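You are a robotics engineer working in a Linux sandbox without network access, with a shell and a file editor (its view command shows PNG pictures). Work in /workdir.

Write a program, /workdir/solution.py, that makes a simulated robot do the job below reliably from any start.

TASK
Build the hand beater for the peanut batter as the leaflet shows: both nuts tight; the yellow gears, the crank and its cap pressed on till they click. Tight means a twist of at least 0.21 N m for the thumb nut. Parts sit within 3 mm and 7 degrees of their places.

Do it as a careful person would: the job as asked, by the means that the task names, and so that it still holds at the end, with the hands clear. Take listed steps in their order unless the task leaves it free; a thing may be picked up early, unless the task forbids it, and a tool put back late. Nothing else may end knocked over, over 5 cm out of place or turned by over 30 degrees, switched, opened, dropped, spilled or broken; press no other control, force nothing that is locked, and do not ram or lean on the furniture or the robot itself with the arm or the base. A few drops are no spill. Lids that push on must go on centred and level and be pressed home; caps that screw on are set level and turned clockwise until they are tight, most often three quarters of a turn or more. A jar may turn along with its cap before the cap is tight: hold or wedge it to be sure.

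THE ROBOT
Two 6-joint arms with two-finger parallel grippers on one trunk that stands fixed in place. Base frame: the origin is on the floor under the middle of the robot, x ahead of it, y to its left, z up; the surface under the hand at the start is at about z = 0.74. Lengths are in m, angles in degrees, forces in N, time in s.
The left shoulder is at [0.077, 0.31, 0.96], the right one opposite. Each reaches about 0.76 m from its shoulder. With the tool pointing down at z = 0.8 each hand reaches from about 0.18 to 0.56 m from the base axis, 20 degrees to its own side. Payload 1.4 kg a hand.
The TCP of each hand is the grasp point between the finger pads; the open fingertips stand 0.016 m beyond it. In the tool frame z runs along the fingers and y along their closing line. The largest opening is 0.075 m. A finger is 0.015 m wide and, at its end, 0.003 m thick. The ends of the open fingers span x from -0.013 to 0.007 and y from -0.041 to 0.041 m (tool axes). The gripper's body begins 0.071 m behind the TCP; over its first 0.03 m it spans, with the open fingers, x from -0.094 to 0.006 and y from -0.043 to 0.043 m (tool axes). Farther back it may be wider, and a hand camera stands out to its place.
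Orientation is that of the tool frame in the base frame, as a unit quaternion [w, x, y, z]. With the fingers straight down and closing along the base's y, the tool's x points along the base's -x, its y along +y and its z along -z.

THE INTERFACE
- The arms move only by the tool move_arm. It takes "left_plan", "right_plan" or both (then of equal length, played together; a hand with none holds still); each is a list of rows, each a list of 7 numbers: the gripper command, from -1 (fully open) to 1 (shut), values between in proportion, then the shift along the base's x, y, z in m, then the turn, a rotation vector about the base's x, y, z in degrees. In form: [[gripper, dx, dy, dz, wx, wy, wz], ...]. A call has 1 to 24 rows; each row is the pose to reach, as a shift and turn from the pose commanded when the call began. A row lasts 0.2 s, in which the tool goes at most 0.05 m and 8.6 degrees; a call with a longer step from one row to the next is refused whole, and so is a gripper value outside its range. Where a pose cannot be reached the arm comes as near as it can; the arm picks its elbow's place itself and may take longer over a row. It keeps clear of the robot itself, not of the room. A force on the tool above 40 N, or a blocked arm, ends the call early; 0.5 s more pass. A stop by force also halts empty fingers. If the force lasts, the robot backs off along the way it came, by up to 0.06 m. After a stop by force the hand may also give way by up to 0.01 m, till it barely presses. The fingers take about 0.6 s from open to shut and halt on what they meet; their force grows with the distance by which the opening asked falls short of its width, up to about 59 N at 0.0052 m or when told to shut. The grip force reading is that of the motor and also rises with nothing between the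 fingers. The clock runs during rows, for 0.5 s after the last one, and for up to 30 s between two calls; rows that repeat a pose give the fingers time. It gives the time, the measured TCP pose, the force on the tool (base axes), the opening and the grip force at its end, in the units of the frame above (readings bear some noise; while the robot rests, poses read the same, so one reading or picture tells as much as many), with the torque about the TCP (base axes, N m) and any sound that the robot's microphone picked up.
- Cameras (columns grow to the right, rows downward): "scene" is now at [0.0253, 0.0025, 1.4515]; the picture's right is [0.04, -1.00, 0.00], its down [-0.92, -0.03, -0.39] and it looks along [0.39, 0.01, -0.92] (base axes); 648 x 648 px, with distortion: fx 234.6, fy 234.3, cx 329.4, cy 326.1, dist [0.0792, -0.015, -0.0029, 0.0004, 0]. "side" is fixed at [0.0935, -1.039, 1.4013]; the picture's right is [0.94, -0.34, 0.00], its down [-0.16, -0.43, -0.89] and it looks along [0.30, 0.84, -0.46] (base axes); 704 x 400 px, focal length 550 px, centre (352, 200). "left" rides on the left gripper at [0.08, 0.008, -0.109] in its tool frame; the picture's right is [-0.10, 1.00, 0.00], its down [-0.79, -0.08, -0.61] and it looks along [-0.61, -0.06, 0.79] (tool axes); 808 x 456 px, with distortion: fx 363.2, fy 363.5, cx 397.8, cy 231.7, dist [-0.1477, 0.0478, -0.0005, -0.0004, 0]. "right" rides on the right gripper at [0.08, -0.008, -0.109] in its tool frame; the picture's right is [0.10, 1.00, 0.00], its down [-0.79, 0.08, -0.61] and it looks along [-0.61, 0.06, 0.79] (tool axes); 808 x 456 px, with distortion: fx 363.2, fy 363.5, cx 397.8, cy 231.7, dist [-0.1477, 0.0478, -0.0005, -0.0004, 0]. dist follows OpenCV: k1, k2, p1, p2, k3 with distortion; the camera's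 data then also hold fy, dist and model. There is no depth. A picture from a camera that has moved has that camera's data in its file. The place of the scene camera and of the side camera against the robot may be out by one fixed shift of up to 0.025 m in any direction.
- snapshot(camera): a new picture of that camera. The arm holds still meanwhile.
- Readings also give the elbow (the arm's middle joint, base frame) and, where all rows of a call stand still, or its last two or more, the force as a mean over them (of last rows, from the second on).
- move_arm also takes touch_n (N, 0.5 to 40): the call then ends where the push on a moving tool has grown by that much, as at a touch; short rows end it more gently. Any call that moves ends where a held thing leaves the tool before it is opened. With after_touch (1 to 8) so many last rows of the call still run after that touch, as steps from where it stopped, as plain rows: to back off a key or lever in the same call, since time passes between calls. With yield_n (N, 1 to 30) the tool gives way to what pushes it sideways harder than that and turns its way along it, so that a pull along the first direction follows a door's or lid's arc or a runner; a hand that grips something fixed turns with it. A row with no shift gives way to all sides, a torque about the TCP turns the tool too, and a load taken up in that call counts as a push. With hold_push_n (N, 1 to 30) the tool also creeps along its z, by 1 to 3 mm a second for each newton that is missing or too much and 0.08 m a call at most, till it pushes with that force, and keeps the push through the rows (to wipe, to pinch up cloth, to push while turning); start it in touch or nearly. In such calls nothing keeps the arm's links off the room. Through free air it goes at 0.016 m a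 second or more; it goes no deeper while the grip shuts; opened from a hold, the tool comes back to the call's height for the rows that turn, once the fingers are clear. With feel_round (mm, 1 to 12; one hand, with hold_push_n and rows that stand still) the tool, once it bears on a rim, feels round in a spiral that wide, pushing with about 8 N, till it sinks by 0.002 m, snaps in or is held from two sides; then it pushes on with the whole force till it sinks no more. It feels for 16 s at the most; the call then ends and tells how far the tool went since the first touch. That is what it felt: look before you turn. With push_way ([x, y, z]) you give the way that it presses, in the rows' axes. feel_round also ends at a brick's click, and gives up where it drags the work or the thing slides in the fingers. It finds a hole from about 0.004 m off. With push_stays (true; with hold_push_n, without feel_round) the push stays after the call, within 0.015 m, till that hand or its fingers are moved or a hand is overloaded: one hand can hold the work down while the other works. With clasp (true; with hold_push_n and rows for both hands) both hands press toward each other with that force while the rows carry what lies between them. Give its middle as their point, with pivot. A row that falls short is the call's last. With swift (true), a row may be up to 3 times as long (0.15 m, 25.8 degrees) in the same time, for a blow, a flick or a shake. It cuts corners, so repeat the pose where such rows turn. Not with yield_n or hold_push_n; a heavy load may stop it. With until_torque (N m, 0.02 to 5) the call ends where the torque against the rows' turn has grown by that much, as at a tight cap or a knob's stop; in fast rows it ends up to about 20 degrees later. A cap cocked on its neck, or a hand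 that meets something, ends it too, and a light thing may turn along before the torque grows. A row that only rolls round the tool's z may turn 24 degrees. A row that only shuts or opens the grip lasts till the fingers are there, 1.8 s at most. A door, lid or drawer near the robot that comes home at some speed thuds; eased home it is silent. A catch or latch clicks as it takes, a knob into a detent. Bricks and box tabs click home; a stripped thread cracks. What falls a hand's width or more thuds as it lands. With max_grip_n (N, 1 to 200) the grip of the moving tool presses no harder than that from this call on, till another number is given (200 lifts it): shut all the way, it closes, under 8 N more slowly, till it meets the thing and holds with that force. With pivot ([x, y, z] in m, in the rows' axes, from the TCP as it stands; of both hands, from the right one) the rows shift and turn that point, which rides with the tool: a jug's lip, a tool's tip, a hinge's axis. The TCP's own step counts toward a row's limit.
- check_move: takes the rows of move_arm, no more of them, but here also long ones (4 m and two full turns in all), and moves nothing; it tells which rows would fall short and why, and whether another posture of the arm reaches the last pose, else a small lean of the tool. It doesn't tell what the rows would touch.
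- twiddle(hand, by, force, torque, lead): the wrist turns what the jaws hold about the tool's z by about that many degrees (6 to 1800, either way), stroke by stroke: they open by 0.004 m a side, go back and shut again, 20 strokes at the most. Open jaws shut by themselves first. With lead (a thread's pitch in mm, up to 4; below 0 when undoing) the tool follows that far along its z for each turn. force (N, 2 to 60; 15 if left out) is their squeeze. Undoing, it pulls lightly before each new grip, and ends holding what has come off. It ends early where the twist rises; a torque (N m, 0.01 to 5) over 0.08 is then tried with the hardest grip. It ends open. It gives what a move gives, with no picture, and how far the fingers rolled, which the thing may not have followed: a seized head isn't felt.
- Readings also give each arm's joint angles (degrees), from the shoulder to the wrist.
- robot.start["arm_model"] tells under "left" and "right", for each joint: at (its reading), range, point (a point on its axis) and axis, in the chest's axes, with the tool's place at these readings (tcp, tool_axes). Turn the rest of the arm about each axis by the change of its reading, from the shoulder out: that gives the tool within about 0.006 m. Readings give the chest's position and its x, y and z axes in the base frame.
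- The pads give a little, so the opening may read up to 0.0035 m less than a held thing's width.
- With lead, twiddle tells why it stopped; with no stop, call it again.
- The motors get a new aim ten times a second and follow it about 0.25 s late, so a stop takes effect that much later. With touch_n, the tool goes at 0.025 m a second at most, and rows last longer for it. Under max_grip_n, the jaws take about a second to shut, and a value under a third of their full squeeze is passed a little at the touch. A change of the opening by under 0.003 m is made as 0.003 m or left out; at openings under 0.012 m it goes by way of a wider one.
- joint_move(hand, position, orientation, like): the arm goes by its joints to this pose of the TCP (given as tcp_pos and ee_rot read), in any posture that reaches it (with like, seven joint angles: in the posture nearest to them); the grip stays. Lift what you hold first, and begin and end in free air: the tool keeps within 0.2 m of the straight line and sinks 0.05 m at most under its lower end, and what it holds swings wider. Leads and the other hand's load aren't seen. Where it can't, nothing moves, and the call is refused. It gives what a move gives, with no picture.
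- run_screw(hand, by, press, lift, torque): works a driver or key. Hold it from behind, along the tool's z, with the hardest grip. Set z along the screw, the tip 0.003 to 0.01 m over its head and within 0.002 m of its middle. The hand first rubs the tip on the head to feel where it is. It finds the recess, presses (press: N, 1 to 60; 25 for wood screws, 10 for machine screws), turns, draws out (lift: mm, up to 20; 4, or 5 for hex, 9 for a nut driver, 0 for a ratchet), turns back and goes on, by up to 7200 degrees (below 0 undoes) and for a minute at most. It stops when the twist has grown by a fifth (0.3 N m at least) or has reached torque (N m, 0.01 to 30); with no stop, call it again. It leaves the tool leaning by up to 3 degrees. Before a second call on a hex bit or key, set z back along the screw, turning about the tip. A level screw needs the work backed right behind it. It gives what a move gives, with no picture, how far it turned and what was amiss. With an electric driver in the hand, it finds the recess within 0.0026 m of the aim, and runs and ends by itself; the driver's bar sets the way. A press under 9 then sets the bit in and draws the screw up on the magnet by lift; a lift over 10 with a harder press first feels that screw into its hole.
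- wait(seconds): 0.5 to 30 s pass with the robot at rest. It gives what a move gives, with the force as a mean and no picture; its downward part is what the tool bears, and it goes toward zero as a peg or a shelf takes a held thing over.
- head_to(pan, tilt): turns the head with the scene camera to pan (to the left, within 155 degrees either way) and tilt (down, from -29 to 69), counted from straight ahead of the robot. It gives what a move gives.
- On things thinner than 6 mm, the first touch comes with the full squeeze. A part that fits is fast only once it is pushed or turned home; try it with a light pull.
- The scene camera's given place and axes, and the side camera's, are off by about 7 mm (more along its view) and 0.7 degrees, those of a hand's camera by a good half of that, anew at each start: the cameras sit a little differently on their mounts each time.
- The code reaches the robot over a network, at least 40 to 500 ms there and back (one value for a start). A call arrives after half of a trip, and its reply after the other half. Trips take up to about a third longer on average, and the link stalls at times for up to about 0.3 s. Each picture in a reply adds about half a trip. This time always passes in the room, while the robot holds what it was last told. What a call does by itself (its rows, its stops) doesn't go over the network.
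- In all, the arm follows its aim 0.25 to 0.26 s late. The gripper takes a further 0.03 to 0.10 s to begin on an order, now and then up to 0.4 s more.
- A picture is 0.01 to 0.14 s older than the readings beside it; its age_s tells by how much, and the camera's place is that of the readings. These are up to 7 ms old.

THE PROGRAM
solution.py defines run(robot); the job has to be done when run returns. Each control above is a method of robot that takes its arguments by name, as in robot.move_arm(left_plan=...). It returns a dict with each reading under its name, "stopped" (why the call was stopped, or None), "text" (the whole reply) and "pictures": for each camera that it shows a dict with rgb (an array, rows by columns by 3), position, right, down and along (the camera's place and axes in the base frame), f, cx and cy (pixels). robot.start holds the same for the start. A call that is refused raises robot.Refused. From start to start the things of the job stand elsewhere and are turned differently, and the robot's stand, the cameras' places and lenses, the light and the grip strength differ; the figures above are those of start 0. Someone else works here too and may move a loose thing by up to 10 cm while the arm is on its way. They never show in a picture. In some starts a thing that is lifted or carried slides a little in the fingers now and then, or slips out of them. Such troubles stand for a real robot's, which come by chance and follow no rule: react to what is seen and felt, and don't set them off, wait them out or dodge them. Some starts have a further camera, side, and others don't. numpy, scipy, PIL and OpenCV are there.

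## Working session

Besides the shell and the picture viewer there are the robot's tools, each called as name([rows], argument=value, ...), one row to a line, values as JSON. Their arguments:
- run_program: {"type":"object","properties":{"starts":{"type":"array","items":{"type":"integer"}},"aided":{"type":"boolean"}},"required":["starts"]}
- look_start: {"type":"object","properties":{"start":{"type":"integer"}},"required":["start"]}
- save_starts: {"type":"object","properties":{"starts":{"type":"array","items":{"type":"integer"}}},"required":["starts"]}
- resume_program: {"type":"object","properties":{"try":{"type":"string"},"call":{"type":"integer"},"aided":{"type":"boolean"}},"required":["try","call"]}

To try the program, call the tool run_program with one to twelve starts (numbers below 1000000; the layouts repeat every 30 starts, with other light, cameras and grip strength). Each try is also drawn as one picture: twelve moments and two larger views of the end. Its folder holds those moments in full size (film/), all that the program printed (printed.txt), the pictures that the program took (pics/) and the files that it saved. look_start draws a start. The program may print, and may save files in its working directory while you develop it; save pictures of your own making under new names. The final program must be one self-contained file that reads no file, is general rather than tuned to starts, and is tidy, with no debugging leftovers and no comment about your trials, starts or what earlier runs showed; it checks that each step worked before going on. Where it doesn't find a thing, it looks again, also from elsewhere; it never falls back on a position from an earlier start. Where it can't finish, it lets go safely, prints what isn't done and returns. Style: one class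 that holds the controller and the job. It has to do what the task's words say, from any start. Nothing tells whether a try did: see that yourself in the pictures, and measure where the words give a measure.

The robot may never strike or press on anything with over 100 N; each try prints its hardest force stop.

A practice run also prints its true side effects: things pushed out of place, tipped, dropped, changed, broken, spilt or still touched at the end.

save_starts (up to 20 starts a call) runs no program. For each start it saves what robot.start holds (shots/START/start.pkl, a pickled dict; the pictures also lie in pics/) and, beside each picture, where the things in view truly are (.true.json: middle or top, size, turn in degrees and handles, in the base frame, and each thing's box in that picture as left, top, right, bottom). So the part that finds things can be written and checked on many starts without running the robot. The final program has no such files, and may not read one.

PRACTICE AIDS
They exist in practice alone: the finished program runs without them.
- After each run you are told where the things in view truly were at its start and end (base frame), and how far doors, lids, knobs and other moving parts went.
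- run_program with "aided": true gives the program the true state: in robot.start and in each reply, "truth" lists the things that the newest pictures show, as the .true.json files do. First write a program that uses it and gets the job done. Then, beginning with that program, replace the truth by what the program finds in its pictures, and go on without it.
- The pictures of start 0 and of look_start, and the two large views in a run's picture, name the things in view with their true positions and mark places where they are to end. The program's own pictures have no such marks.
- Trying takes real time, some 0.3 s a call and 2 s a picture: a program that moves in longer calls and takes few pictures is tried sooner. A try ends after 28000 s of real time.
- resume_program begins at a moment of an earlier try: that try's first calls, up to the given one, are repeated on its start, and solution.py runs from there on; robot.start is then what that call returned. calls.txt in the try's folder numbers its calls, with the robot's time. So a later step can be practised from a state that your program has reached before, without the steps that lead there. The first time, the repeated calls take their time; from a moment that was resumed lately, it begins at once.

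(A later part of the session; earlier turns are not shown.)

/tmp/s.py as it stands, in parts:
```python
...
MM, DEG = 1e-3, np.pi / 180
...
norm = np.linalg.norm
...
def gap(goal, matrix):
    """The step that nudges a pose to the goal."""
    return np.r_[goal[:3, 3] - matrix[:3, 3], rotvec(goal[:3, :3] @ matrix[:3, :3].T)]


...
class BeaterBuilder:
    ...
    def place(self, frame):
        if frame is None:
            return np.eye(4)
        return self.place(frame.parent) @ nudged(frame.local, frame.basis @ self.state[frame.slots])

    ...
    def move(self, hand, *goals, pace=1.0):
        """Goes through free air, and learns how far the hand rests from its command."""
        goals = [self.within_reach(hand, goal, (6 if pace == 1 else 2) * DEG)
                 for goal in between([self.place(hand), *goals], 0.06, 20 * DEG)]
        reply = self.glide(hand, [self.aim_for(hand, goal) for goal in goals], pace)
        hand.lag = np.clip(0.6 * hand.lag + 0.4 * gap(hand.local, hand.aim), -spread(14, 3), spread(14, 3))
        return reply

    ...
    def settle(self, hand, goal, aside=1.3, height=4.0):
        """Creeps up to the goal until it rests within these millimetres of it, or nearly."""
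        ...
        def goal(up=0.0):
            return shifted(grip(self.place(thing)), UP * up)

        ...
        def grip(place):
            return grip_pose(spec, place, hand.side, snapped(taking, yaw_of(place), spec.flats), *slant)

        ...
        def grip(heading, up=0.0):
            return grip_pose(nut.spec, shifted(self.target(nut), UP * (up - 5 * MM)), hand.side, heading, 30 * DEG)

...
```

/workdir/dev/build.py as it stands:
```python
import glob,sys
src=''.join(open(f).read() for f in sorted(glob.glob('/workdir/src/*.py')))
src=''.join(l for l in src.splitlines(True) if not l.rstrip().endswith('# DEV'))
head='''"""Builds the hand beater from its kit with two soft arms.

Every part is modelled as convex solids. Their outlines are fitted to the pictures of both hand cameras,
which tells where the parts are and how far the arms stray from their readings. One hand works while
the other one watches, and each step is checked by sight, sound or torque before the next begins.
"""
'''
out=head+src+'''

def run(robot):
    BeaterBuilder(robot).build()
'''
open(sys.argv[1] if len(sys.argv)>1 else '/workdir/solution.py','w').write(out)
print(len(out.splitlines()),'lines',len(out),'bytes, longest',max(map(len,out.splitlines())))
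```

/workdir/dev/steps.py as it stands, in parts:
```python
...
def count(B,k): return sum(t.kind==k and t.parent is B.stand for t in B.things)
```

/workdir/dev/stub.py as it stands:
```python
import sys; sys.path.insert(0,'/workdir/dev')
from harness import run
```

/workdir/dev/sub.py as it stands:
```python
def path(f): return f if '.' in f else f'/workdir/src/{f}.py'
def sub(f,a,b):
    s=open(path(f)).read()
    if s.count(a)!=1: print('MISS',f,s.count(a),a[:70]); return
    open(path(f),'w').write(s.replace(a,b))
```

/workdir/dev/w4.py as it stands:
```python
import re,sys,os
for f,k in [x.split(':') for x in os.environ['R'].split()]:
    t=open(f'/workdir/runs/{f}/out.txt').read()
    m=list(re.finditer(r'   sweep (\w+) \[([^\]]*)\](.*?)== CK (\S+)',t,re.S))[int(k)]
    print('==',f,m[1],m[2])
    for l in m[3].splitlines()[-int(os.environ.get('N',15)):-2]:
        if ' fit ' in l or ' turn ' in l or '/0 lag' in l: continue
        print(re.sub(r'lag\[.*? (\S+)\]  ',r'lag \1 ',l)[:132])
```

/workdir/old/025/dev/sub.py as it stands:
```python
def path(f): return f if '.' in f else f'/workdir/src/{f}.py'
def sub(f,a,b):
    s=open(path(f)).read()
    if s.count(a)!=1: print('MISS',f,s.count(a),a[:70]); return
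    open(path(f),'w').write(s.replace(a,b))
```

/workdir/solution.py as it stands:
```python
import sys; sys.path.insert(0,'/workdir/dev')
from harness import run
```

```bash
cd /workdir; cp old/035/solution.py solution.py; grep -H "Setback\|built\|Not done" runs/040_*/out.txt | cut -c6-120; cd dev; python - <<'E'
import re,glob
for f in sorted(glob.glob('/workdir/runs/040_*/out.txt')):
    t=open(f).read()
    for m in re.finditer(r'   sweep (\w+) \[([^\]]*)\](.*?)== CK (\S+)',t,re.S):
        z=re.findall(r'nut \S+ nut \[\S+ \S+ (\S+)',m[3]); last=m[3][m[3].rfind(' nut ['):]
        F=re.findall(r'F\[([^\]]*)\] T\[([^\]]*)\] o(\S+)/[^\n]*\n  >\d+ turn (\S+) (\S+)',last)
        print(f[18:26],m[1][0],len(m[2].split()),z[-1],len(z),' '.join(x[3] for x in F),'|',F[-1][0],'max',max(map(float,re.findall(r' turn (\S+)',m[3]))), re.findall(r"'heard': '([^']*)'",m[3]))
E
```

```text
040_start206/out.txt:The beater is built.
040_start208/out.txt:The beater is built.
040_start310/out.txt:The beater is built.
040_start312/out.txt:The beater is built.
040_start320/out.txt:The beater is built.
040_start323/out.txt:The beater is built.
040_start324/out.txt:The beater is built.
040_start328/out.txt:Setback: the nut is not in the fingers
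040_start328/out.txt:The beater is built.
start206 l 7 -7.1 5 0.38 0.63 0.46 | 2 -1 -0 max 0.63 []
start206 r 3 -6.8 11 0.34 0.41 0.42 0.51 | -1 -3 1 max 0.51 []
start208 l 7 -7.2 5 0.34 0.4 0.47 0.55 | 4 -2 0 max 0.55 []
start208 r 5 -7.2 10 0.3 0.45 0.17 0.41 0.72 | 10 5 1 max 0.72 []
start310 l 7 -7.1 5 0.47 0.43 0.53 | 2 -1 0 max 0.53 []
start310 r 7 -7.1 5 0.34 0.41 0.55 0.53 | 2 -0 -0 max 0.55 []
start312 l 7 -7.5 5 0.49 0.49 0.41 | 2 -2 1 max 0.49 []
start312 r 7 -7.1 5 0.37 0.33 0.3 0.32 0.53 0.44 0.51 | 2 -1 -0 max 0.53 []
start320 l 7 -7.4 5 0.35 0.35 0.49 0.5 0.53 | 0 -2 0 max 0.53 []
start320 r 7 -7.3 5 0.29 0.44 0.48 0.54 | 2 -1 0 max 0.54 []
start323 l 7 -7.3 5 0.22 0.43 0.44 0.49 | 1 -2 -0 max 0.49 []
start323 r 7 -7.2 5 0.32 0.28 0.33 0.38 0.35 0.71 0.7 | 2 -2 -1 max 0.71 []
start324 l 7 -7.3 5 0.59 0.45 0.49 | 5 -4 0 max 0.59 []
start324 r 7 -7.2 5 0.34 0.42 0.48 0.55 | 3 1 -1 max 0.55 []
start328 l 7 -7.3 5 0.45 0.36 0.58 0.79 | 10 -6 -1 max 0.79 []Traceback (most recent call last):
  File "<stdin>", line 7, in <module>
IndexError: list index out of range
```

```bash
cd /workdir; n=$(grep -n "Setback" runs/040_start328/out.txt | cut -d: -f1); sed -n "$((n-14)),$((n+28))p" runs/040_start328/out.txt | cut -c1-170; cd dev; R="040_start328:2" N=24 python - < w4.py
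```

```text
   #508 r 11r d[0.5 -3.6 0.6 6.3 4.3 90.3] z886.0 F[6 2 4] T[-0.06 0.04 0.02] o40.3/0 lag[3.8 2.5 12.9 1.0 -2.1 0.0] {'swift': True} 
   #509 r 2r d[0.0 0.0 0.0 0.0 0.0 0.0] z881.4 F[-1 0 1] T[-0.06 -0.10 0.04] o26.2/58 lag[5.0 2.1 8.3 1.0 -2.3 0.6]  
   #510 r 9r d[-1.2 2.8 -2.3 -6.5 -4.2 -90.3] z879.4 F[-4 -2 -1] T[0.15 -0.14 0.04] o26.2/58 lag[4.4 3.4 8.7 0.1 -1.0 0.4] {'swift': True, 'until_torque': 0.3} 
  >510 turn 0.04 0.4 None
   #511 r 2r d[0.0 0.0 0.0 0.0 0.0 0.0] z879.3 F[-1 -1 -0] T[0.06 0.00 -0.01] o40.3/0 lag[4.8 2.2 8.6 -0.6 -1.3 0.2]  
   #512 r 11r d[1.2 -3.1 1.0 6.5 4.4 90.3] z886.4 F[6 2 3] T[-0.05 0.03 -0.03] o40.3/0 lag[5.9 3.3 14.7 1.2 -2.4 0.0] {'swift': True} 
   #513 r 2r d[0.0 0.0 0.0 0.0 0.0 0.0] z878.9 F[-0 1 2] T[0.17 -0.70 -0.30] o26.9/58 lag[5.2 2.2 7.2 0.9 -2.0 -0.1]  
   #514 r 9r d[-2.1 2.6 -2.5 -6.8 -4.4 -90.3] z879.3 F[17 5 1] T[-0.08 0.69 0.25] o26.9/58 lag[0.0 0.0 0.0 0.0 0.0 0.0] {'swift': True, 'until_torque': 0.3} {'stopped': '
  >514 turn 0.25 0.0 stopped in row 3 (right hand): the torque grew by the amount asked; the commanded pose is now the measured one
   #515 r 2r d[0.0 0.0 0.0 0.0 0.0 0.0] z877.2 F[2 0 0] T[0.00 0.03 0.03] o39.9/0 lag[0.3 -1.2 -2.1 -0.2 0.2 -0.3]  
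   #516 r 2r d[-4.7 -2.7 -10.0 -1.9 1.8 -14.6] z871.2 F[13 5 1] T[0.00 0.12 0.05] o39.9/0 lag[4.4 2.9 1.9 0.5 -1.3 0.4] {'swift': True} 
   #517 fit right 0.60/0.60 sta57 bri53 blu62 yel42 dec78 bow66 sle33 nut68 nut67 whi58
  >517 nut 0.67 nut [-0.1 -0.7 -2.9 0.0 -0.0 -13.8] true-est [-14.5 -2.1 -0.7] yaw 105.0/-74 tilt 0 z [128 142] 
   #518 r 2r d[0.0 0.0 0.0 0.0 0.0 0.0] z870.5 F[3 0 1] T[0.03 -0.09 0.74] o30.4/58 lag[3.9 1.5 1.2 0.0 -2.2 3.4]  
Setback: the nut is not in the fingers
== CK setback call 519 clock 916.6 pics 150
   #520 r 2r d[0.0 0.0 0.0 0.0 0.0 0.0] z870.7 F[2 1 -0] T[0.01 0.03 0.08] o46.5/0 lag[1.6 1.9 1.4 0.3 -0.9 1.0]  
   #521 l 4r d[-0.9 -0.8 -0.6 0.1 0.2 0.0] z974.5 F[0 0 0] T[-0.02 -0.01 -0.06] o74.5/0 lag[3.4 0.8 0.4 -0.3 -0.4 0.6] {'swift': False} 
   sweep right [ 77.  55.  32.  10. -13.]
   #522 r 10r d[-2.3 2.9 39.0 -3.0 -2.6 -45.2] z911.8 F[3 2 0] T[-0.03 0.02 0.01] o39.5/0 lag[4.1 2.5 3.5 -0.9 -1.3 0.6] {'swift': False} 
   #523 fit right 0.61/0.61 sta79 bri70 blu49 yel43 yel45 dec69 bow75 nut58 nut60 whi54 whi72
  >523 confirm 0.60 true-est [-14.3 -2.2 -0.7] yaw 105.0/-74 tilt 0 z [128 142] 
   #524 r 8r d[0.2 0.7 -33.7 0.6 -0.1 -0.2] z882.5 F[-2 -1 0] T[-0.04 0.05 0.01] o39.5/0 lag[3.4 2.5 7.8 -0.7 -1.7 0.3] {'swift': False} 
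   #525 r 4r d[1.9 -2.8 0.0 3.4 1.6 45.2] z881.9 F[-3 -2 0] T[-0.04 -0.03 -0.02] o39.5/0 lag[3.5 3.9 7.2 0.5 -1.7 0.4] {'swift': True} 
   #526 fit right 0.61/0.62 sta55 bri57 blu56 yel45 dec77 bow70 sle34 nut60 nut65 whi59
  >526 nut 0.65 nut [0.1 -0.6 -3.0 0.0 0.0 -14.7] true-est [-14.5 -2.1 -0.6] yaw 105.0/-75 tilt 0 z [128 142] 
   #527 r 2r d[0.0 0.0 0.0 0.0 0.0 0.0] z881.8 F[0 0 -0] T[-0.08 0.02 -0.06] o26.6/58 lag[5.4 3.7 7.1 0.4 -2.3 0.1]  
   #528 r 9r d[0.5 3.3 1.3 -6.2 -3.2 -90.1] z883.1 F[-4 -5 -1] T[0.49 -0.18 0.00] o26.6/58 lag[5.3 3.7 7.1 -0.4 -0.6 -0.5] {'swift': True, 'until_torque': 0.3} 
  >528 turn 0.0 -0.5 None
   #529 r 2r d[0.0 0.0 0.0 0.0 0.0 0.0] z883.2 F[-3 -3 -1] T[0.09 0.01 0.00] o39.5/0 lag[5.3 3.8 7.2 -0.4 -0.6 -0.5]  
   #530 r 11r d[-0.2 -3.7 -1.6 6.1 3.4 90.2] z881.0 F[-2 -0 -1] T[0.00 0.01 -0.02] o39.5/0 lag[3.3 4.2 6.6 0.4 -1.7 -0.0] {'swift': True} 
   #531 r 2r d[0.0 0.0 0.0 0.0 0.0 0.0] z880.6 F[1 1 1] T[-0.14 0.02 -0.05] o26.6/58 lag[5.0 3.4 6.2 0.3 -2.1 -0.0]  
   #532 r 9r d[0.6 3.2 1.8 -6.2 -3.5 -90.0] z882.1 F[-4 -4 0] T[0.53 -0.27 0.02] o26.6/58 lag[4.7 4.2 6.0 -0.1 -0.3 -0.4] {'swift': True, 'until_torque': 0.3} 
  >532 turn 0.02 -0.4 None
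   #533 r 2r d[0.0 0.0 0.0 0.0 0.0 0.0] z882.6 F[-2 -3 -1] T[0.09 -0.03 -0.03] o39.5/0 lag[5.0 3.7 6.5 -0.5 -0.8 -0.5]  
   #534 r 11r d[-0.4 -3.6 -1.6 6.1 3.7 90.1] z881.3 F[-2 -1 -1] T[-0.02 0.00 -0.01] o39.5/0 lag[3.7 4.5 6.8 0.5 -1.7 -0.0] {'swift': True} 
   #535 r 2r d[0.0 0.0 0.0 0.0 0.0 0.0] z881.4 F[-2 -0 1] T[-0.05 0.01 -0.07] o26.6/58 lag[4.6 4.2 6.9 0.4 -1.9 0.2]  
   #536 r 9r d[0.3 3.2 1.6 -6.2 -3.8 -90.0] z882.6 F[-4 -6 -1] T[0.49 -0.14 -0.01] o26.6/58 lag[4.1 4.8 6.4 0.3 -0.1 -0.2] {'swift': True, 'until_torque': 0.3} 
  >536 turn -0.01 -0.2 None
   #537 r 2r d[0.0 0.0 0.0 0.0 0.0 0.0] z882.7 F[-2 -3 -0] T[0.08 0.00 0.00] o39.5/0 lag[5.0 3.5 6.5 -0.2 -0.4 -0.4]  
   #538 r 11r d[-0.4 -3.6 -1.6 6.1 3.8 90.1] z881.6 F[-3 -1 -1] T[0.00 -0.01 -0.03] o39.5/0 lag[3.3 4.4 7.0 0.3 -1.8 0.1] {'swift': True} 
   #539 r 2r d[0.0 0.0 0.0 0.0 0.0 0.0] z881.5 F[-2 -1 0] T[0.01 -0.10 -0.01] o26.6/58 lag[4.4 4.5 6.9 0.3 -2.0 -0.1]  
   #540 r 9r d[0.4 3.5 1.5 -6.1 -3.8 -90.1] z882.7 F[-2 -3 0] T[0.48 -0.19 0.02] o26.6/58 lag[3.7 4.4 6.6 0.2 -0.4 -0.7] {'swift': True, 'until_torque': 0.3} 
== 040_start328 right  77.  55.  32.  10. -13.
   #578 r 9r d[0.4 4.0 1.9 -6.3 -4.0 -90.2] z882.1 F[-3 -5 0] T[0.59 -0.04 0.01] o26.2/58 lag[2.5 4.2 5.9 0.2 0.5 -0.1] {'swift': Tr
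   #581 r 2r d[0.0 0.0 0.0 0.0 0.0 0.0] z882.1 F[-2 -1 -0] T[-0.04 0.11 0.01] o26.2/58 lag 0.3 
   #582 r 9r d[0.4 3.3 1.4 -6.3 -4.0 -90.1] z882.6 F[3 3 2] T[0.09 -0.02 -0.08] o26.2/58 lag[0.0 0.0 0.0 0.0 0.0 0.0] {'swift': True
  >585 nut 0.66 nut [-0.1 -0.6 -7.2 0.1 0.0 -11.8] true-est [-15.5 -1.9 -0.4] yaw -73.0/-73 tilt 0 z [124 138] 
   #586 r 2r d[0.0 0.0 0.0 0.0 0.0 0.0] z877.7 F[-3 -2 -0] T[-0.16 -0.20 -0.07] o26.6/58 lag 0.2 
   #587 r 3r d[0.2 -0.9 1.4 -0.3 -0.5 -4.5] z877.5 F[0 -1 2] T[-0.06 -0.19 0.25] o26.6/58 lag[0.7 1.3 2.4 0.3 -0.9 3.0] {'swift': Fa
   #588 r 2r d[-0.8 1.5 -0.0 -0.3 -0.2 -3.8] z877.6 F[1 -0 1] T[-0.03 -0.10 0.35] o26.6/58 lag[1.0 1.1 2.5 0.2 -0.9 3.1] {'swift': F
   #589 r 2r d[-0.2 0.7 0.0 -0.3 -0.2 -3.9] z877.5 F[0 -1 1] T[-0.02 -0.27 0.39] o26.6/59 lag[0.9 0.8 2.3 0.3 -1.0 3.2] {'swift': Fa
   #590 r 3r d[0.0 0.3 0.0 -0.3 -0.2 -4.0] z877.4 F[4 1 2] T[-0.14 -0.03 0.41] o26.6/58 lag[0.7 0.8 2.2 0.2 -1.1 3.4] {'swift': Fals
   #591 r 3r d[0.0 0.3 0.1 -0.3 -0.2 -4.0] z877.5 F[-1 -2 1] T[-0.01 -0.14 0.51] o26.6/58 lag[0.7 0.7 2.2 0.1 -0.8 4.2] {'swift': Fa
```

```bash
cd /workdir; cd dev; python - <<'E'
from sub import sub
sub('j_job','''        if norm(gap(goal(), self.place(hand))[:3]) > 2.5 * MM:
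            self.settle(hand, goal(), 1.5, 1.5)
''','''        self.trim(hand, goal(), 2.5)
''')
sub('j_job','''            self.move(hand, grip(start), pace=2)
''','''            self.move(hand, grip(start), pace=2)
            self.trim(hand, grip(start), 2 if stalled else 3.5)
''')
sub('i_motion','''    def open_to(self''','''    def trim(self, hand, goal, most):
        """Settles a hand that has come to rest more than these millimetres off its goal."""
        if norm(gap(goal, self.place(hand))[:3]) > most * MM:
            self.settle(hand, goal, 1.5, 1.5)

    def open_to(self''')
E
cd ..; python dev/build.py /tmp/s.py; cp dev/stub.py solution.py
```

```text
1536 lines 81613 bytes, longest 119
```

run_program(starts=[328,326,331,68,210,325], aided=true)

```text
start 328: the program ran to its end; ended at 1229 s after 722 calls; force stops 0; side effects: none; picture: runs/041_start328/film.png
truly, at the start (base frame, m): beater stand middle [0.495, 0.061, 0.808], turned -88.0 degrees; beater bowl middle [0.417, 0.357, 0.778], turned -91.0 degrees; gear deck middle [0.604, -0.191, 0.771], turned -88.0 degrees; spacer sleeve middle [0.511, 0.251, 0.781], turned -91.0 degrees; beater whisk middle [0.601, 0.315, 0.795], turned -91.0 degrees; spacer sleeve middle [0.451, 0.251, 0.781], turned -91.0 degrees; beater whisk middle [0.601, 0.25, 0.795], turned -91.0 degrees; large gear middle [0.459, -0.13, 0.778], turned -88.0 degrees; gear bridge middle [0.529, -0.193, 0.767], turned -88.0 degrees; small gear middle [0.384, -0.123, 0.758], turned -88.0 degrees; thumb nut middle [0.388, -0.263, 0.755], turned -88.0 degrees; small gear middle [0.386, -0.193, 0.758], turned -88.0 degrees; thumb nut middle [0.39, -0.323, 0.755], turned -88.0 degrees; beater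 crank middle [0.462, -0.239, 0.767], turned -88.0 degrees; hub cap middle [0.464, -0.32, 0.755], turned -88.0 degrees; whisk tray middle [0.492, 0.351, 0.778], turned -91.0 degrees
truly, at the end (base frame, m): beater stand middle [0.493, 0.06, 0.808], turned -88.0 degrees; beater bowl middle [0.494, 0.059, 0.782], turned -87.0 degrees; gear deck middle [0.493, 0.059, 0.831], turned -89.0 degrees; spacer sleeve middle [0.491, 0.14, 0.785], turned -166.0 degrees; beater whisk middle [0.492, 0.098, 0.805], turned -122.0 degrees; spacer sleeve middle [0.495, -0.02, 0.785], turned -153.0 degrees; beater whisk middle [0.493, 0.022, 0.805], turned -122.0 degrees; large gear middle [0.493, 0.059, 0.857], turned -70.0 degrees; gear bridge middle [0.494, 0.059, 0.845], turned -89.0 degrees; small gear middle [0.492, 0.098, 0.846], turned -89.0 degrees; thumb nut middle [0.491, 0.14, 0.871], turned -76.0 degrees; small gear middle [0.493, 0.022, 0.846], turned -59.0 degrees; thumb nut middle [0.496, -0.02, 0.871], turned -89.0 degrees; beater crank middle [0.494, 0.035, 0.894], turned -88.0 degrees; hub cap middle [0.493, 0.058, 0.9], turned -44.0 degrees; whisk tray middle [0.491, 0.351, 0.778], turned -91.0 degrees
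real 2341 cpu 213 calls 722 pics 177

start 326: the program ran to its end; ended at 1362 s after 778 calls; force stops 0; side effects: none; picture: runs/041_start326/film.png
truly, at the start (base frame, m): beater stand middle [0.506, 0.073, 0.808], turned -69.0 degrees; beater bowl middle [0.413, 0.361, 0.778], turned -86.0 degrees; gear deck middle [0.605, -0.19, 0.771], turned -90.0 degrees; spacer sleeve middle [0.515, 0.264, 0.781], turned -86.0 degrees; beater whisk middle [0.6, 0.336, 0.795], turned -86.0 degrees; spacer sleeve middle [0.456, 0.259, 0.781], turned -86.0 degrees; beater whisk middle [0.605, 0.271, 0.795], turned -86.0 degrees; large gear middle [0.462, -0.125, 0.778], turned -90.0 degrees; gear bridge middle [0.53, -0.19, 0.767], turned -90.0 degrees; small gear middle [0.387, -0.115, 0.758], turned -90.0 degrees; thumb nut middle [0.387, -0.255, 0.755], turned -90.0 degrees; small gear middle [0.387, -0.185, 0.758], turned -90.0 degrees; thumb nut middle [0.387, -0.315, 0.755], turned -90.0 degrees; beater crank middle [0.462, -0.233, 0.767], turned -90.0 degrees; hub cap middle [0.462, -0.315, 0.755], turned -90.0 degrees; gear tray middle [0.497, -0.21, 0.749], turned -90.0 degrees
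truly, at the end (base frame, m): beater stand middle [0.505, 0.072, 0.808], turned -69.0 degrees; beater bowl middle [0.505, 0.073, 0.782], turned -114.0 degrees; gear deck middle [0.505, 0.073, 0.831], turned -70.0 degrees; spacer sleeve middle [0.477, 0.147, 0.785], turned -135.0 degrees; beater whisk middle [0.518, 0.038, 0.805], turned -111.0 degrees; spacer sleeve middle [0.533, -0.003, 0.785], turned -132.0 degrees; beater whisk middle [0.491, 0.108, 0.805], turned -104.0 degrees; large gear middle [0.505, 0.072, 0.857], turned -70.0 degrees; gear bridge middle [0.505, 0.072, 0.845], turned -69.0 degrees; small gear middle [0.518, 0.038, 0.846], turned -96.0 degrees; thumb nut middle [0.533, -0.003, 0.871], turned -86.0 degrees; small gear middle [0.491, 0.108, 0.846], turned -71.0 degrees; thumb nut middle [0.476, 0.147, 0.871], turned -76.0 degrees; beater crank middle [0.514, 0.05, 0.894], turned -67.0 degrees; hub cap middle [0.505, 0.072, 0.9], turned -45.0 degrees; whisk tray middle [0.488, 0.362, 0.778], turned -86.0 degrees
real 2682 cpu 215 calls 778 pics 178

start 331: the program ran to its end; ended at 1131 s after 580 calls; force stops 0; side effects: none; picture: runs/041_start331/film.png
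truly, at the start (base frame, m): beater stand middle [0.474, 0.078, 0.808], turned -85.0 degrees; beater bowl middle [0.371, 0.372, 0.778], turned -88.0 degrees; gear deck middle [0.555, -0.19, 0.771], turned -90.0 degrees; spacer sleeve middle [0.469, 0.27, 0.781], turned -88.0 degrees; beater whisk middle [0.557, 0.338, 0.795], turned -88.0 degrees; spacer sleeve middle [0.409, 0.268, 0.781], turned -88.0 degrees; beater whisk middle [0.559, 0.273, 0.795], turned -88.0 degrees; large gear middle [0.412, -0.125, 0.778], turned -90.0 degrees; gear bridge middle [0.48, -0.19, 0.767], turned -90.0 degrees; small gear middle [0.337, -0.115, 0.758], turned -90.0 degrees; thumb nut middle [0.337, -0.255, 0.755], turned -90.0 degrees; small gear middle [0.337, -0.185, 0.758], turned -90.0 degrees; thumb nut middle [0.337, -0.315, 0.755], turned -90.0 degrees; beater crank middle [0.412, -0.233, 0.767], turned -90.0 degrees; hub cap middle [0.412, -0.315, 0.755], turned -90.0 degrees; gear tray middle [0.447, -0.21, 0.749], turned -90.0 degrees
truly, at the end (base frame, m): beater stand middle [0.474, 0.077, 0.808], turned -85.0 degrees; beater bowl middle [0.475, 0.078, 0.782], turned -116.0 degrees; gear deck middle [0.473, 0.078, 0.831], turned -86.0 degrees; spacer sleeve middle [0.468, 0.157, 0.785], turned -164.0 degrees; beater whisk middle [0.476, 0.041, 0.805], turned -129.0 degrees; spacer sleeve middle [0.48, -0.003, 0.785], turned -155.0 degrees; beater whisk middle [0.47, 0.116, 0.805], turned -118.0 degrees; large gear middle [0.474, 0.077, 0.857], turned -66.0 degrees; gear bridge middle [0.474, 0.077, 0.845], turned -86.0 degrees; small gear middle [0.47, 0.116, 0.846], turned -87.0 degrees; thumb nut middle [0.467, 0.157, 0.871], turned -76.0 degrees;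 small gear middle [0.476, 0.041, 0.846], turned -86.0 degrees; thumb nut middle [0.48, -0.003, 0.871], turned -88.0 degrees; beater crank middle [0.476, 0.054, 0.894], turned -85.0 degrees; hub cap middle [0.474, 0.077, 0.9], turned -44.0 degrees; whisk tray middle [0.445, 0.37, 0.778], turned -88.0 degrees
real 2204 cpu 198 calls 580 pics 164

start 68: the program ran to its end; ended at 1293 s after 625 calls; force stops 0; side effects: none; picture: runs/041_start68/film.png
truly, at the start (base frame, m): beater stand middle [0.467, 0.077, 0.808], turned -83.0 degrees; beater bowl middle [0.369, 0.346, 0.778], turned -90.0 degrees; gear deck middle [0.558, -0.201, 0.771], turned -92.0 degrees; spacer sleeve middle [0.464, 0.241, 0.781], turned -90.0 degrees; beater whisk middle [0.554, 0.306, 0.795], turned -90.0 degrees; spacer sleeve middle [0.404, 0.241, 0.781], turned -90.0 degrees; beater whisk middle [0.554, 0.241, 0.795], turned -90.0 degrees; large gear middle [0.417, -0.132, 0.778], turned -92.0 degrees; gear bridge middle [0.483, -0.199, 0.767], turned -92.0 degrees; small gear middle [0.342, -0.12, 0.758], turned -92.0 degrees; thumb nut middle [0.339, -0.26, 0.755], turned -92.0 degrees; small gear middle [0.341, -0.19, 0.758], turned -92.0 degrees; thumb nut middle [0.337, -0.32, 0.755], turned -92.0 degrees; beater crank middle [0.414, -0.24, 0.767], turned -92.0 degrees; hub cap middle [0.412, -0.322, 0.755], turned -92.0 degrees; whisk tray middle [0.444, 0.341, 0.778], turned -90.0 degrees
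truly, at the end (base frame, m): beater stand middle [0.466, 0.077, 0.808], turned -84.0 degrees; beater bowl middle [0.467, 0.077, 0.782], turned -119.0 degrees; gear deck middle [0.466, 0.077, 0.831], turned -84.0 degrees; spacer sleeve middle [0.458, 0.157, 0.785], turned -150.0 degrees; beater whisk middle [0.47, 0.04, 0.805], turned -123.0 degrees; spacer sleeve middle [0.475, -0.002, 0.785], turned -150.0 degrees; beater whisk middle [0.462, 0.115, 0.805], turned -107.0 degrees; large gear middle [0.466, 0.077, 0.857], turned -84.0 degrees; gear bridge middle [0.466, 0.077, 0.845], turned -84.0 degrees; small gear middle [0.47, 0.04, 0.846], turned -84.0 degrees; thumb nut middle [0.475, -0.002, 0.871], turned -93.0 degrees; small gear middle [0.462, 0.115, 0.846], turned -54.0 degrees; thumb nut middle [0.457, 0.157, 0.871], turned -75.0 degrees; beater crank middle [0.469, 0.053, 0.894], turned -83.0 degrees; hub cap middle [0.466, 0.076, 0.901], turned -47.0 degrees; whisk tray middle [0.444, 0.341, 0.778], turned -90.0 degrees
real 2324 cpu 225 calls 625 pics 176

start 210: the program ran to its end; ended at 1235 s after 694 calls; force stops 0; side effects: none; picture: runs/041_start210/film.png
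truly, at the start (base frame, m): beater stand middle [0.506, 0.018, 0.808], turned -82.0 degrees; beater bowl middle [0.412, 0.319, 0.778], turned -89.0 degrees; gear deck middle [0.608, -0.248, 0.771], turned -91.0 degrees; spacer sleeve middle [0.508, 0.215, 0.781], turned -89.0 degrees; beater whisk middle [0.598, 0.281, 0.795], turned -89.0 degrees; spacer sleeve middle [0.448, 0.215, 0.781], turned -89.0 degrees; beater whisk middle [0.598, 0.216, 0.795], turned -89.0 degrees; large gear middle [0.465, -0.182, 0.778], turned -91.0 degrees; gear bridge middle [0.533, -0.247, 0.767], turned -91.0 degrees; small gear middle [0.391, -0.171, 0.758], turned -91.0 degrees; thumb nut middle [0.389, -0.311, 0.755], turned -91.0 degrees; small gear middle [0.39, -0.241, 0.758], turned -91.0 degrees; thumb nut middle [0.388, -0.371, 0.755], turned -91.0 degrees; beater crank middle [0.464, -0.29, 0.767], turned -91.0 degrees; hub cap middle [0.463, -0.372, 0.755], turned -91.0 degrees; whisk tray middle [0.487, 0.315, 0.778], turned -89.0 degrees
truly, at the end (base frame, m): beater stand middle [0.505, 0.019, 0.808], turned -82.0 degrees; beater bowl middle [0.506, 0.019, 0.782], turned -127.0 degrees; gear deck middle [0.504, 0.019, 0.831], turned -82.0 degrees; spacer sleeve middle [0.494, 0.098, 0.785], turned -151.0 degrees; beater whisk middle [0.509, -0.018, 0.805], turned -109.0 degrees; spacer sleeve middle [0.516, -0.06, 0.785], turned -135.0 degrees; beater whisk middle [0.499, 0.056, 0.805], turned -116.0 degrees; large gear middle [0.505, 0.018, 0.857], turned -83.0 degrees; gear bridge middle [0.505, 0.018, 0.845], turned -82.0 degrees; small gear middle [0.509, -0.018, 0.846], turned -84.0 degrees; thumb nut middle [0.516, -0.061, 0.871], turned -90.0 degrees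; small gear middle [0.499, 0.056, 0.846], turned -50.0 degrees; thumb nut middle [0.494, 0.098, 0.871], turned -29.0 degrees; beater crank middle [0.508, -0.005, 0.894], turned -81.0 degrees; hub cap middle [0.505, 0.017, 0.901], turned -31.0 degrees; whisk tray middle [0.487, 0.315, 0.778], turned -90.0 degrees
real 2274 cpu 254 calls 694 pics 213

start 325: the program ran to its end; ended at 1332 s after 649 calls; force stops 0; side effects: none; picture: runs/041_start325/film.png
truly, at the start (base frame, m): beater stand middle [0.497, 0.074, 0.808], turned -98.0 degrees; beater bowl middle [0.425, 0.363, 0.778], turned -91.0 degrees; gear deck middle [0.605, -0.19, 0.771], turned -90.0 degrees; spacer sleeve middle [0.519, 0.257, 0.781], turned -91.0 degrees; beater whisk middle [0.609, 0.321, 0.795], turned -91.0 degrees; spacer sleeve middle [0.459, 0.257, 0.781], turned -91.0 degrees; beater whisk middle [0.609, 0.256, 0.795], turned -91.0 degrees; large gear middle [0.462, -0.125, 0.778], turned -90.0 degrees; gear bridge middle [0.53, -0.19, 0.767], turned -90.0 degrees; small gear middle [0.387, -0.115, 0.758], turned -90.0 degrees; thumb nut middle [0.387, -0.255, 0.755], turned -90.0 degrees; small gear middle [0.387, -0.185, 0.758], turned -90.0 degrees; thumb nut middle [0.387, -0.315, 0.755], turned -90.0 degrees; beater crank middle [0.462, -0.233, 0.767], turned -90.0 degrees; hub cap middle [0.462, -0.315, 0.755], turned -90.0 degrees; gear tray middle [0.497, -0.21, 0.749], turned -90.0 degrees
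truly, at the end (base frame, m): beater stand middle [0.495, 0.075, 0.808], turned -99.0 degrees; beater bowl middle [0.496, 0.074, 0.782], turned -138.0 degrees; gear deck middle [0.494, 0.074, 0.831], turned -99.0 degrees; spacer sleeve middle [0.507, 0.154, 0.785], turned -105.0 degrees; beater whisk middle [0.501, 0.111, 0.805], turned -94.0 degrees; spacer sleeve middle [0.481, -0.004, 0.785], turned -150.0 degrees; beater whisk middle [0.487, 0.037, 0.805], turned -159.0 degrees; large gear middle [0.494, 0.074, 0.857], turned -80.0 degrees; gear bridge middle [0.495, 0.074, 0.845], turned -99.0 degrees; small gear middle [0.487, 0.037, 0.846], turned -69.0 degrees; thumb nut middle [0.482, -0.004, 0.871], turned -90.0 degrees; small gear middle [0.501, 0.111, 0.846], turned -43.0 degrees; thumb nut middle [0.508, 0.154, 0.871], turned -30.0 degrees; beater crank middle [0.49, 0.05, 0.894], turned -99.0 degrees; hub cap middle [0.494, 0.073, 0.901], turned -45.0 degrees; whisk tray middle [0.499, 0.357, 0.778], turned -91.0 degrees
real 2482 cpu 211 calls 649 pics 182
```

```bash
cd /workdir; cp old/035/solution.py solution.py; grep -H "Setback\|built\|Not done" runs/041_*/out.txt | cut -c6-120; cd dev; cat > w5.py <<'E'
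import re,glob,os
for f in sorted(glob.glob('/workdir/runs/%s_*/out.txt'%os.environ['R'])):
    t=open(f).read()
    for m in re.finditer(r'   sweep (\w+) \[([^\]]*)\](.*?)== CK (\S+)',t,re.S):
        z=re.findall(r'nut \S+ nut \[\S+ \S+ (\S+)',m[3]); last=m[3][m[3].rfind(' nut ['):]
        F=re.findall(r'F\[([^\]]*)\] T\[([^\]]*)\] o(\S+)/[^\n]*\n  >\d+ turn (\S+) (\S+)',last)
        Z=[float(x) for x in re.findall(r' z(\S+) F[^\n]*\n  >\d+ turn',m[3])]
        print(f[18:26],m[1][0],len(m[2].split()),z[-1],len(z),'calls',m[3].count('r d['),'z',min(Z),sorted(Z)[len(Z)//2],max(Z),Z[-1],'T',' '.join(x[3] for x in F),'|',F and (F[-1][0],F[-1][2]),'max',max(map(float,re.findall(r' turn (\S+)',m[3]))), re.findall(r"'heard': '([^']*)'",m[3]))
E
R=041 python - < w5.py; echo;  R=040 python - < w5.py | cut -c1-62
```

```text
041_start210/out.txt:Setback: the bowl is not in the fingers
041_start210/out.txt:Setback: the deck is not in the fingers
041_start210/out.txt:Setback: out of place: whisk
041_start210/out.txt:Setback: the yellow gear is no longer where it was seen
041_start210/out.txt:The beater is built.
041_start325/out.txt:Setback: out of place: whisk
041_start325/out.txt:The beater is built.
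041_start326/out.txt:The beater is built.
041_start328/out.txt:Setback: the bowl is no longer where it was seen
041_start328/out.txt:The beater is built.
041_start331/out.txt:The beater is built.
041_start68/out.txt:The beater is built.
start210 l 7 -7.3 5 calls 80 z 891.1 892.6 897.1 897.0 T 0.36 0.39 0.5 0.6 | ('1 -4 -0', '26.0') max 0.6 []
start210 r 7 -7.3 5 calls 81 z 885.6 887.1 888.2 886.8 T 0.33 0.41 0.42 0.63 | ('2 -2 0', '26.5') max 0.63 []
start325 l 7 -7.6 5 calls 83 z 882.6 884.0 884.6 882.9 T 0.26 0.33 0.36 0.45 0.48 0.53 | ('0 -2 -0', '25.8') max 0.53 []
start325 r 7 -7.2 5 calls 83 z 892.9 894.4 896.8 896.7 T 0.34 0.52 0.47 0.61 | ('2 -2 -2', '25.8') max 0.61 []
start326 l 7 -7.3 5 calls 78 z 883.0 884.2 885.1 884.9 T 0.44 0.51 0.67 | ('5 -5 1', '26.2') max 0.67 []
start326 r 3 -6.9 11 calls 224 z 877.7 879.5 881.5 878.1 T 0.3 0.37 0.41 0.43 | ('-0 -1 1', '26.5') max 0.43 []
start328 l 7 -7.3 5 calls 79 z 879.2 884.1 885.5 879.5 T 0.35 0.41 0.42 0.46 | ('1 -2 1', '26.6') max 0.46 []
start328 r 5 -7.2 7 calls 188 z 878.0 880.5 882.7 880.2 T 0.27 0.36 0.3 0.43 0.51 0.39 | ('3 0 1', '26.6') max 0.51 []
start331 l 7 -7.4 5 calls 80 z 884.9 886.9 888.6 888.0 T 0.31 0.41 0.51 0.38 | ('3 -3 3', '26.9') max 0.51 []
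start331 r 7 -7.2 5 calls 84 z 884.8 886.8 888.4 886.9 T 0.39 0.46 0.54 | ('4 0 0', '26.2') max 0.54 []
start68/ l 7 -7.3 5 calls 81 z 887.0 888.4 888.8 888.8 T 0.33 0.37 0.45 0.47 | ('5 -5 3', '27.0') max 0.47 []
start68/ r 7 -7.4 5 calls 83 z 882.5 883.8 885.2 884.1 T 0.33 0.35 0.51 0.5 0.58 | ('4 0 -2', '26.1') max 0.58 []

start206 l 7 -7.1 5 calls 77 z 883.0 884.1 885.0 883.4 T 0.38 
start206 r 3 -6.8 11 calls 206 z 876.9 879.6 883.1 882.5 T 0.3
start208 l 7 -7.2 5 calls 78 z 878.2 884.4 885.1 878.7 T 0.34 
start208 r 5 -7.2 10 calls 158 z 876.1 879.9 886.2 880.8 T 0.3
start310 l 7 -7.1 5 calls 77 z 878.5 882.0 883.4 878.5 T 0.47 
start310 r 7 -7.1 5 calls 79 z 880.4 883.9 884.8 880.6 T 0.34 
start312 l 7 -7.5 5 calls 77 z 882.2 886.1 887.2 882.3 T 0.49 
start312 r 7 -7.1 5 calls 81 z 884.0 886.0 887.9 886.0 T 0.37 
start320 l 7 -7.4 5 calls 79 z 879.5 883.0 884.0 879.6 T 0.35 
start320 r 7 -7.3 5 calls 78 z 883.6 885.1 887.4 884.6 T 0.29 
start323 l 7 -7.3 5 calls 78 z 878.3 881.8 883.9 878.5 T 0.22 
start323 r 7 -7.2 5 calls 81 z 880.0 884.6 886.8 880.2 T 0.32 
start324 l 7 -7.3 5 calls 77 z 883.1 883.9 887.1 884.1 T 0.59 
start324 r 7 -7.2 5 calls 78 z 881.8 883.6 885.5 881.8 T 0.34 
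start328 l 7 -7.3 5 calls 78 z 878.0 884.5 885.7 878.6 T 0.45 
start328 r 5 -2.9 5 calls 76 z 876.8 880.1 883.9 879.3 T  | []
start328 r 5 -7.2 4 calls 67 z 877.4 882.3 883.6 877.5 T 0.25 
```

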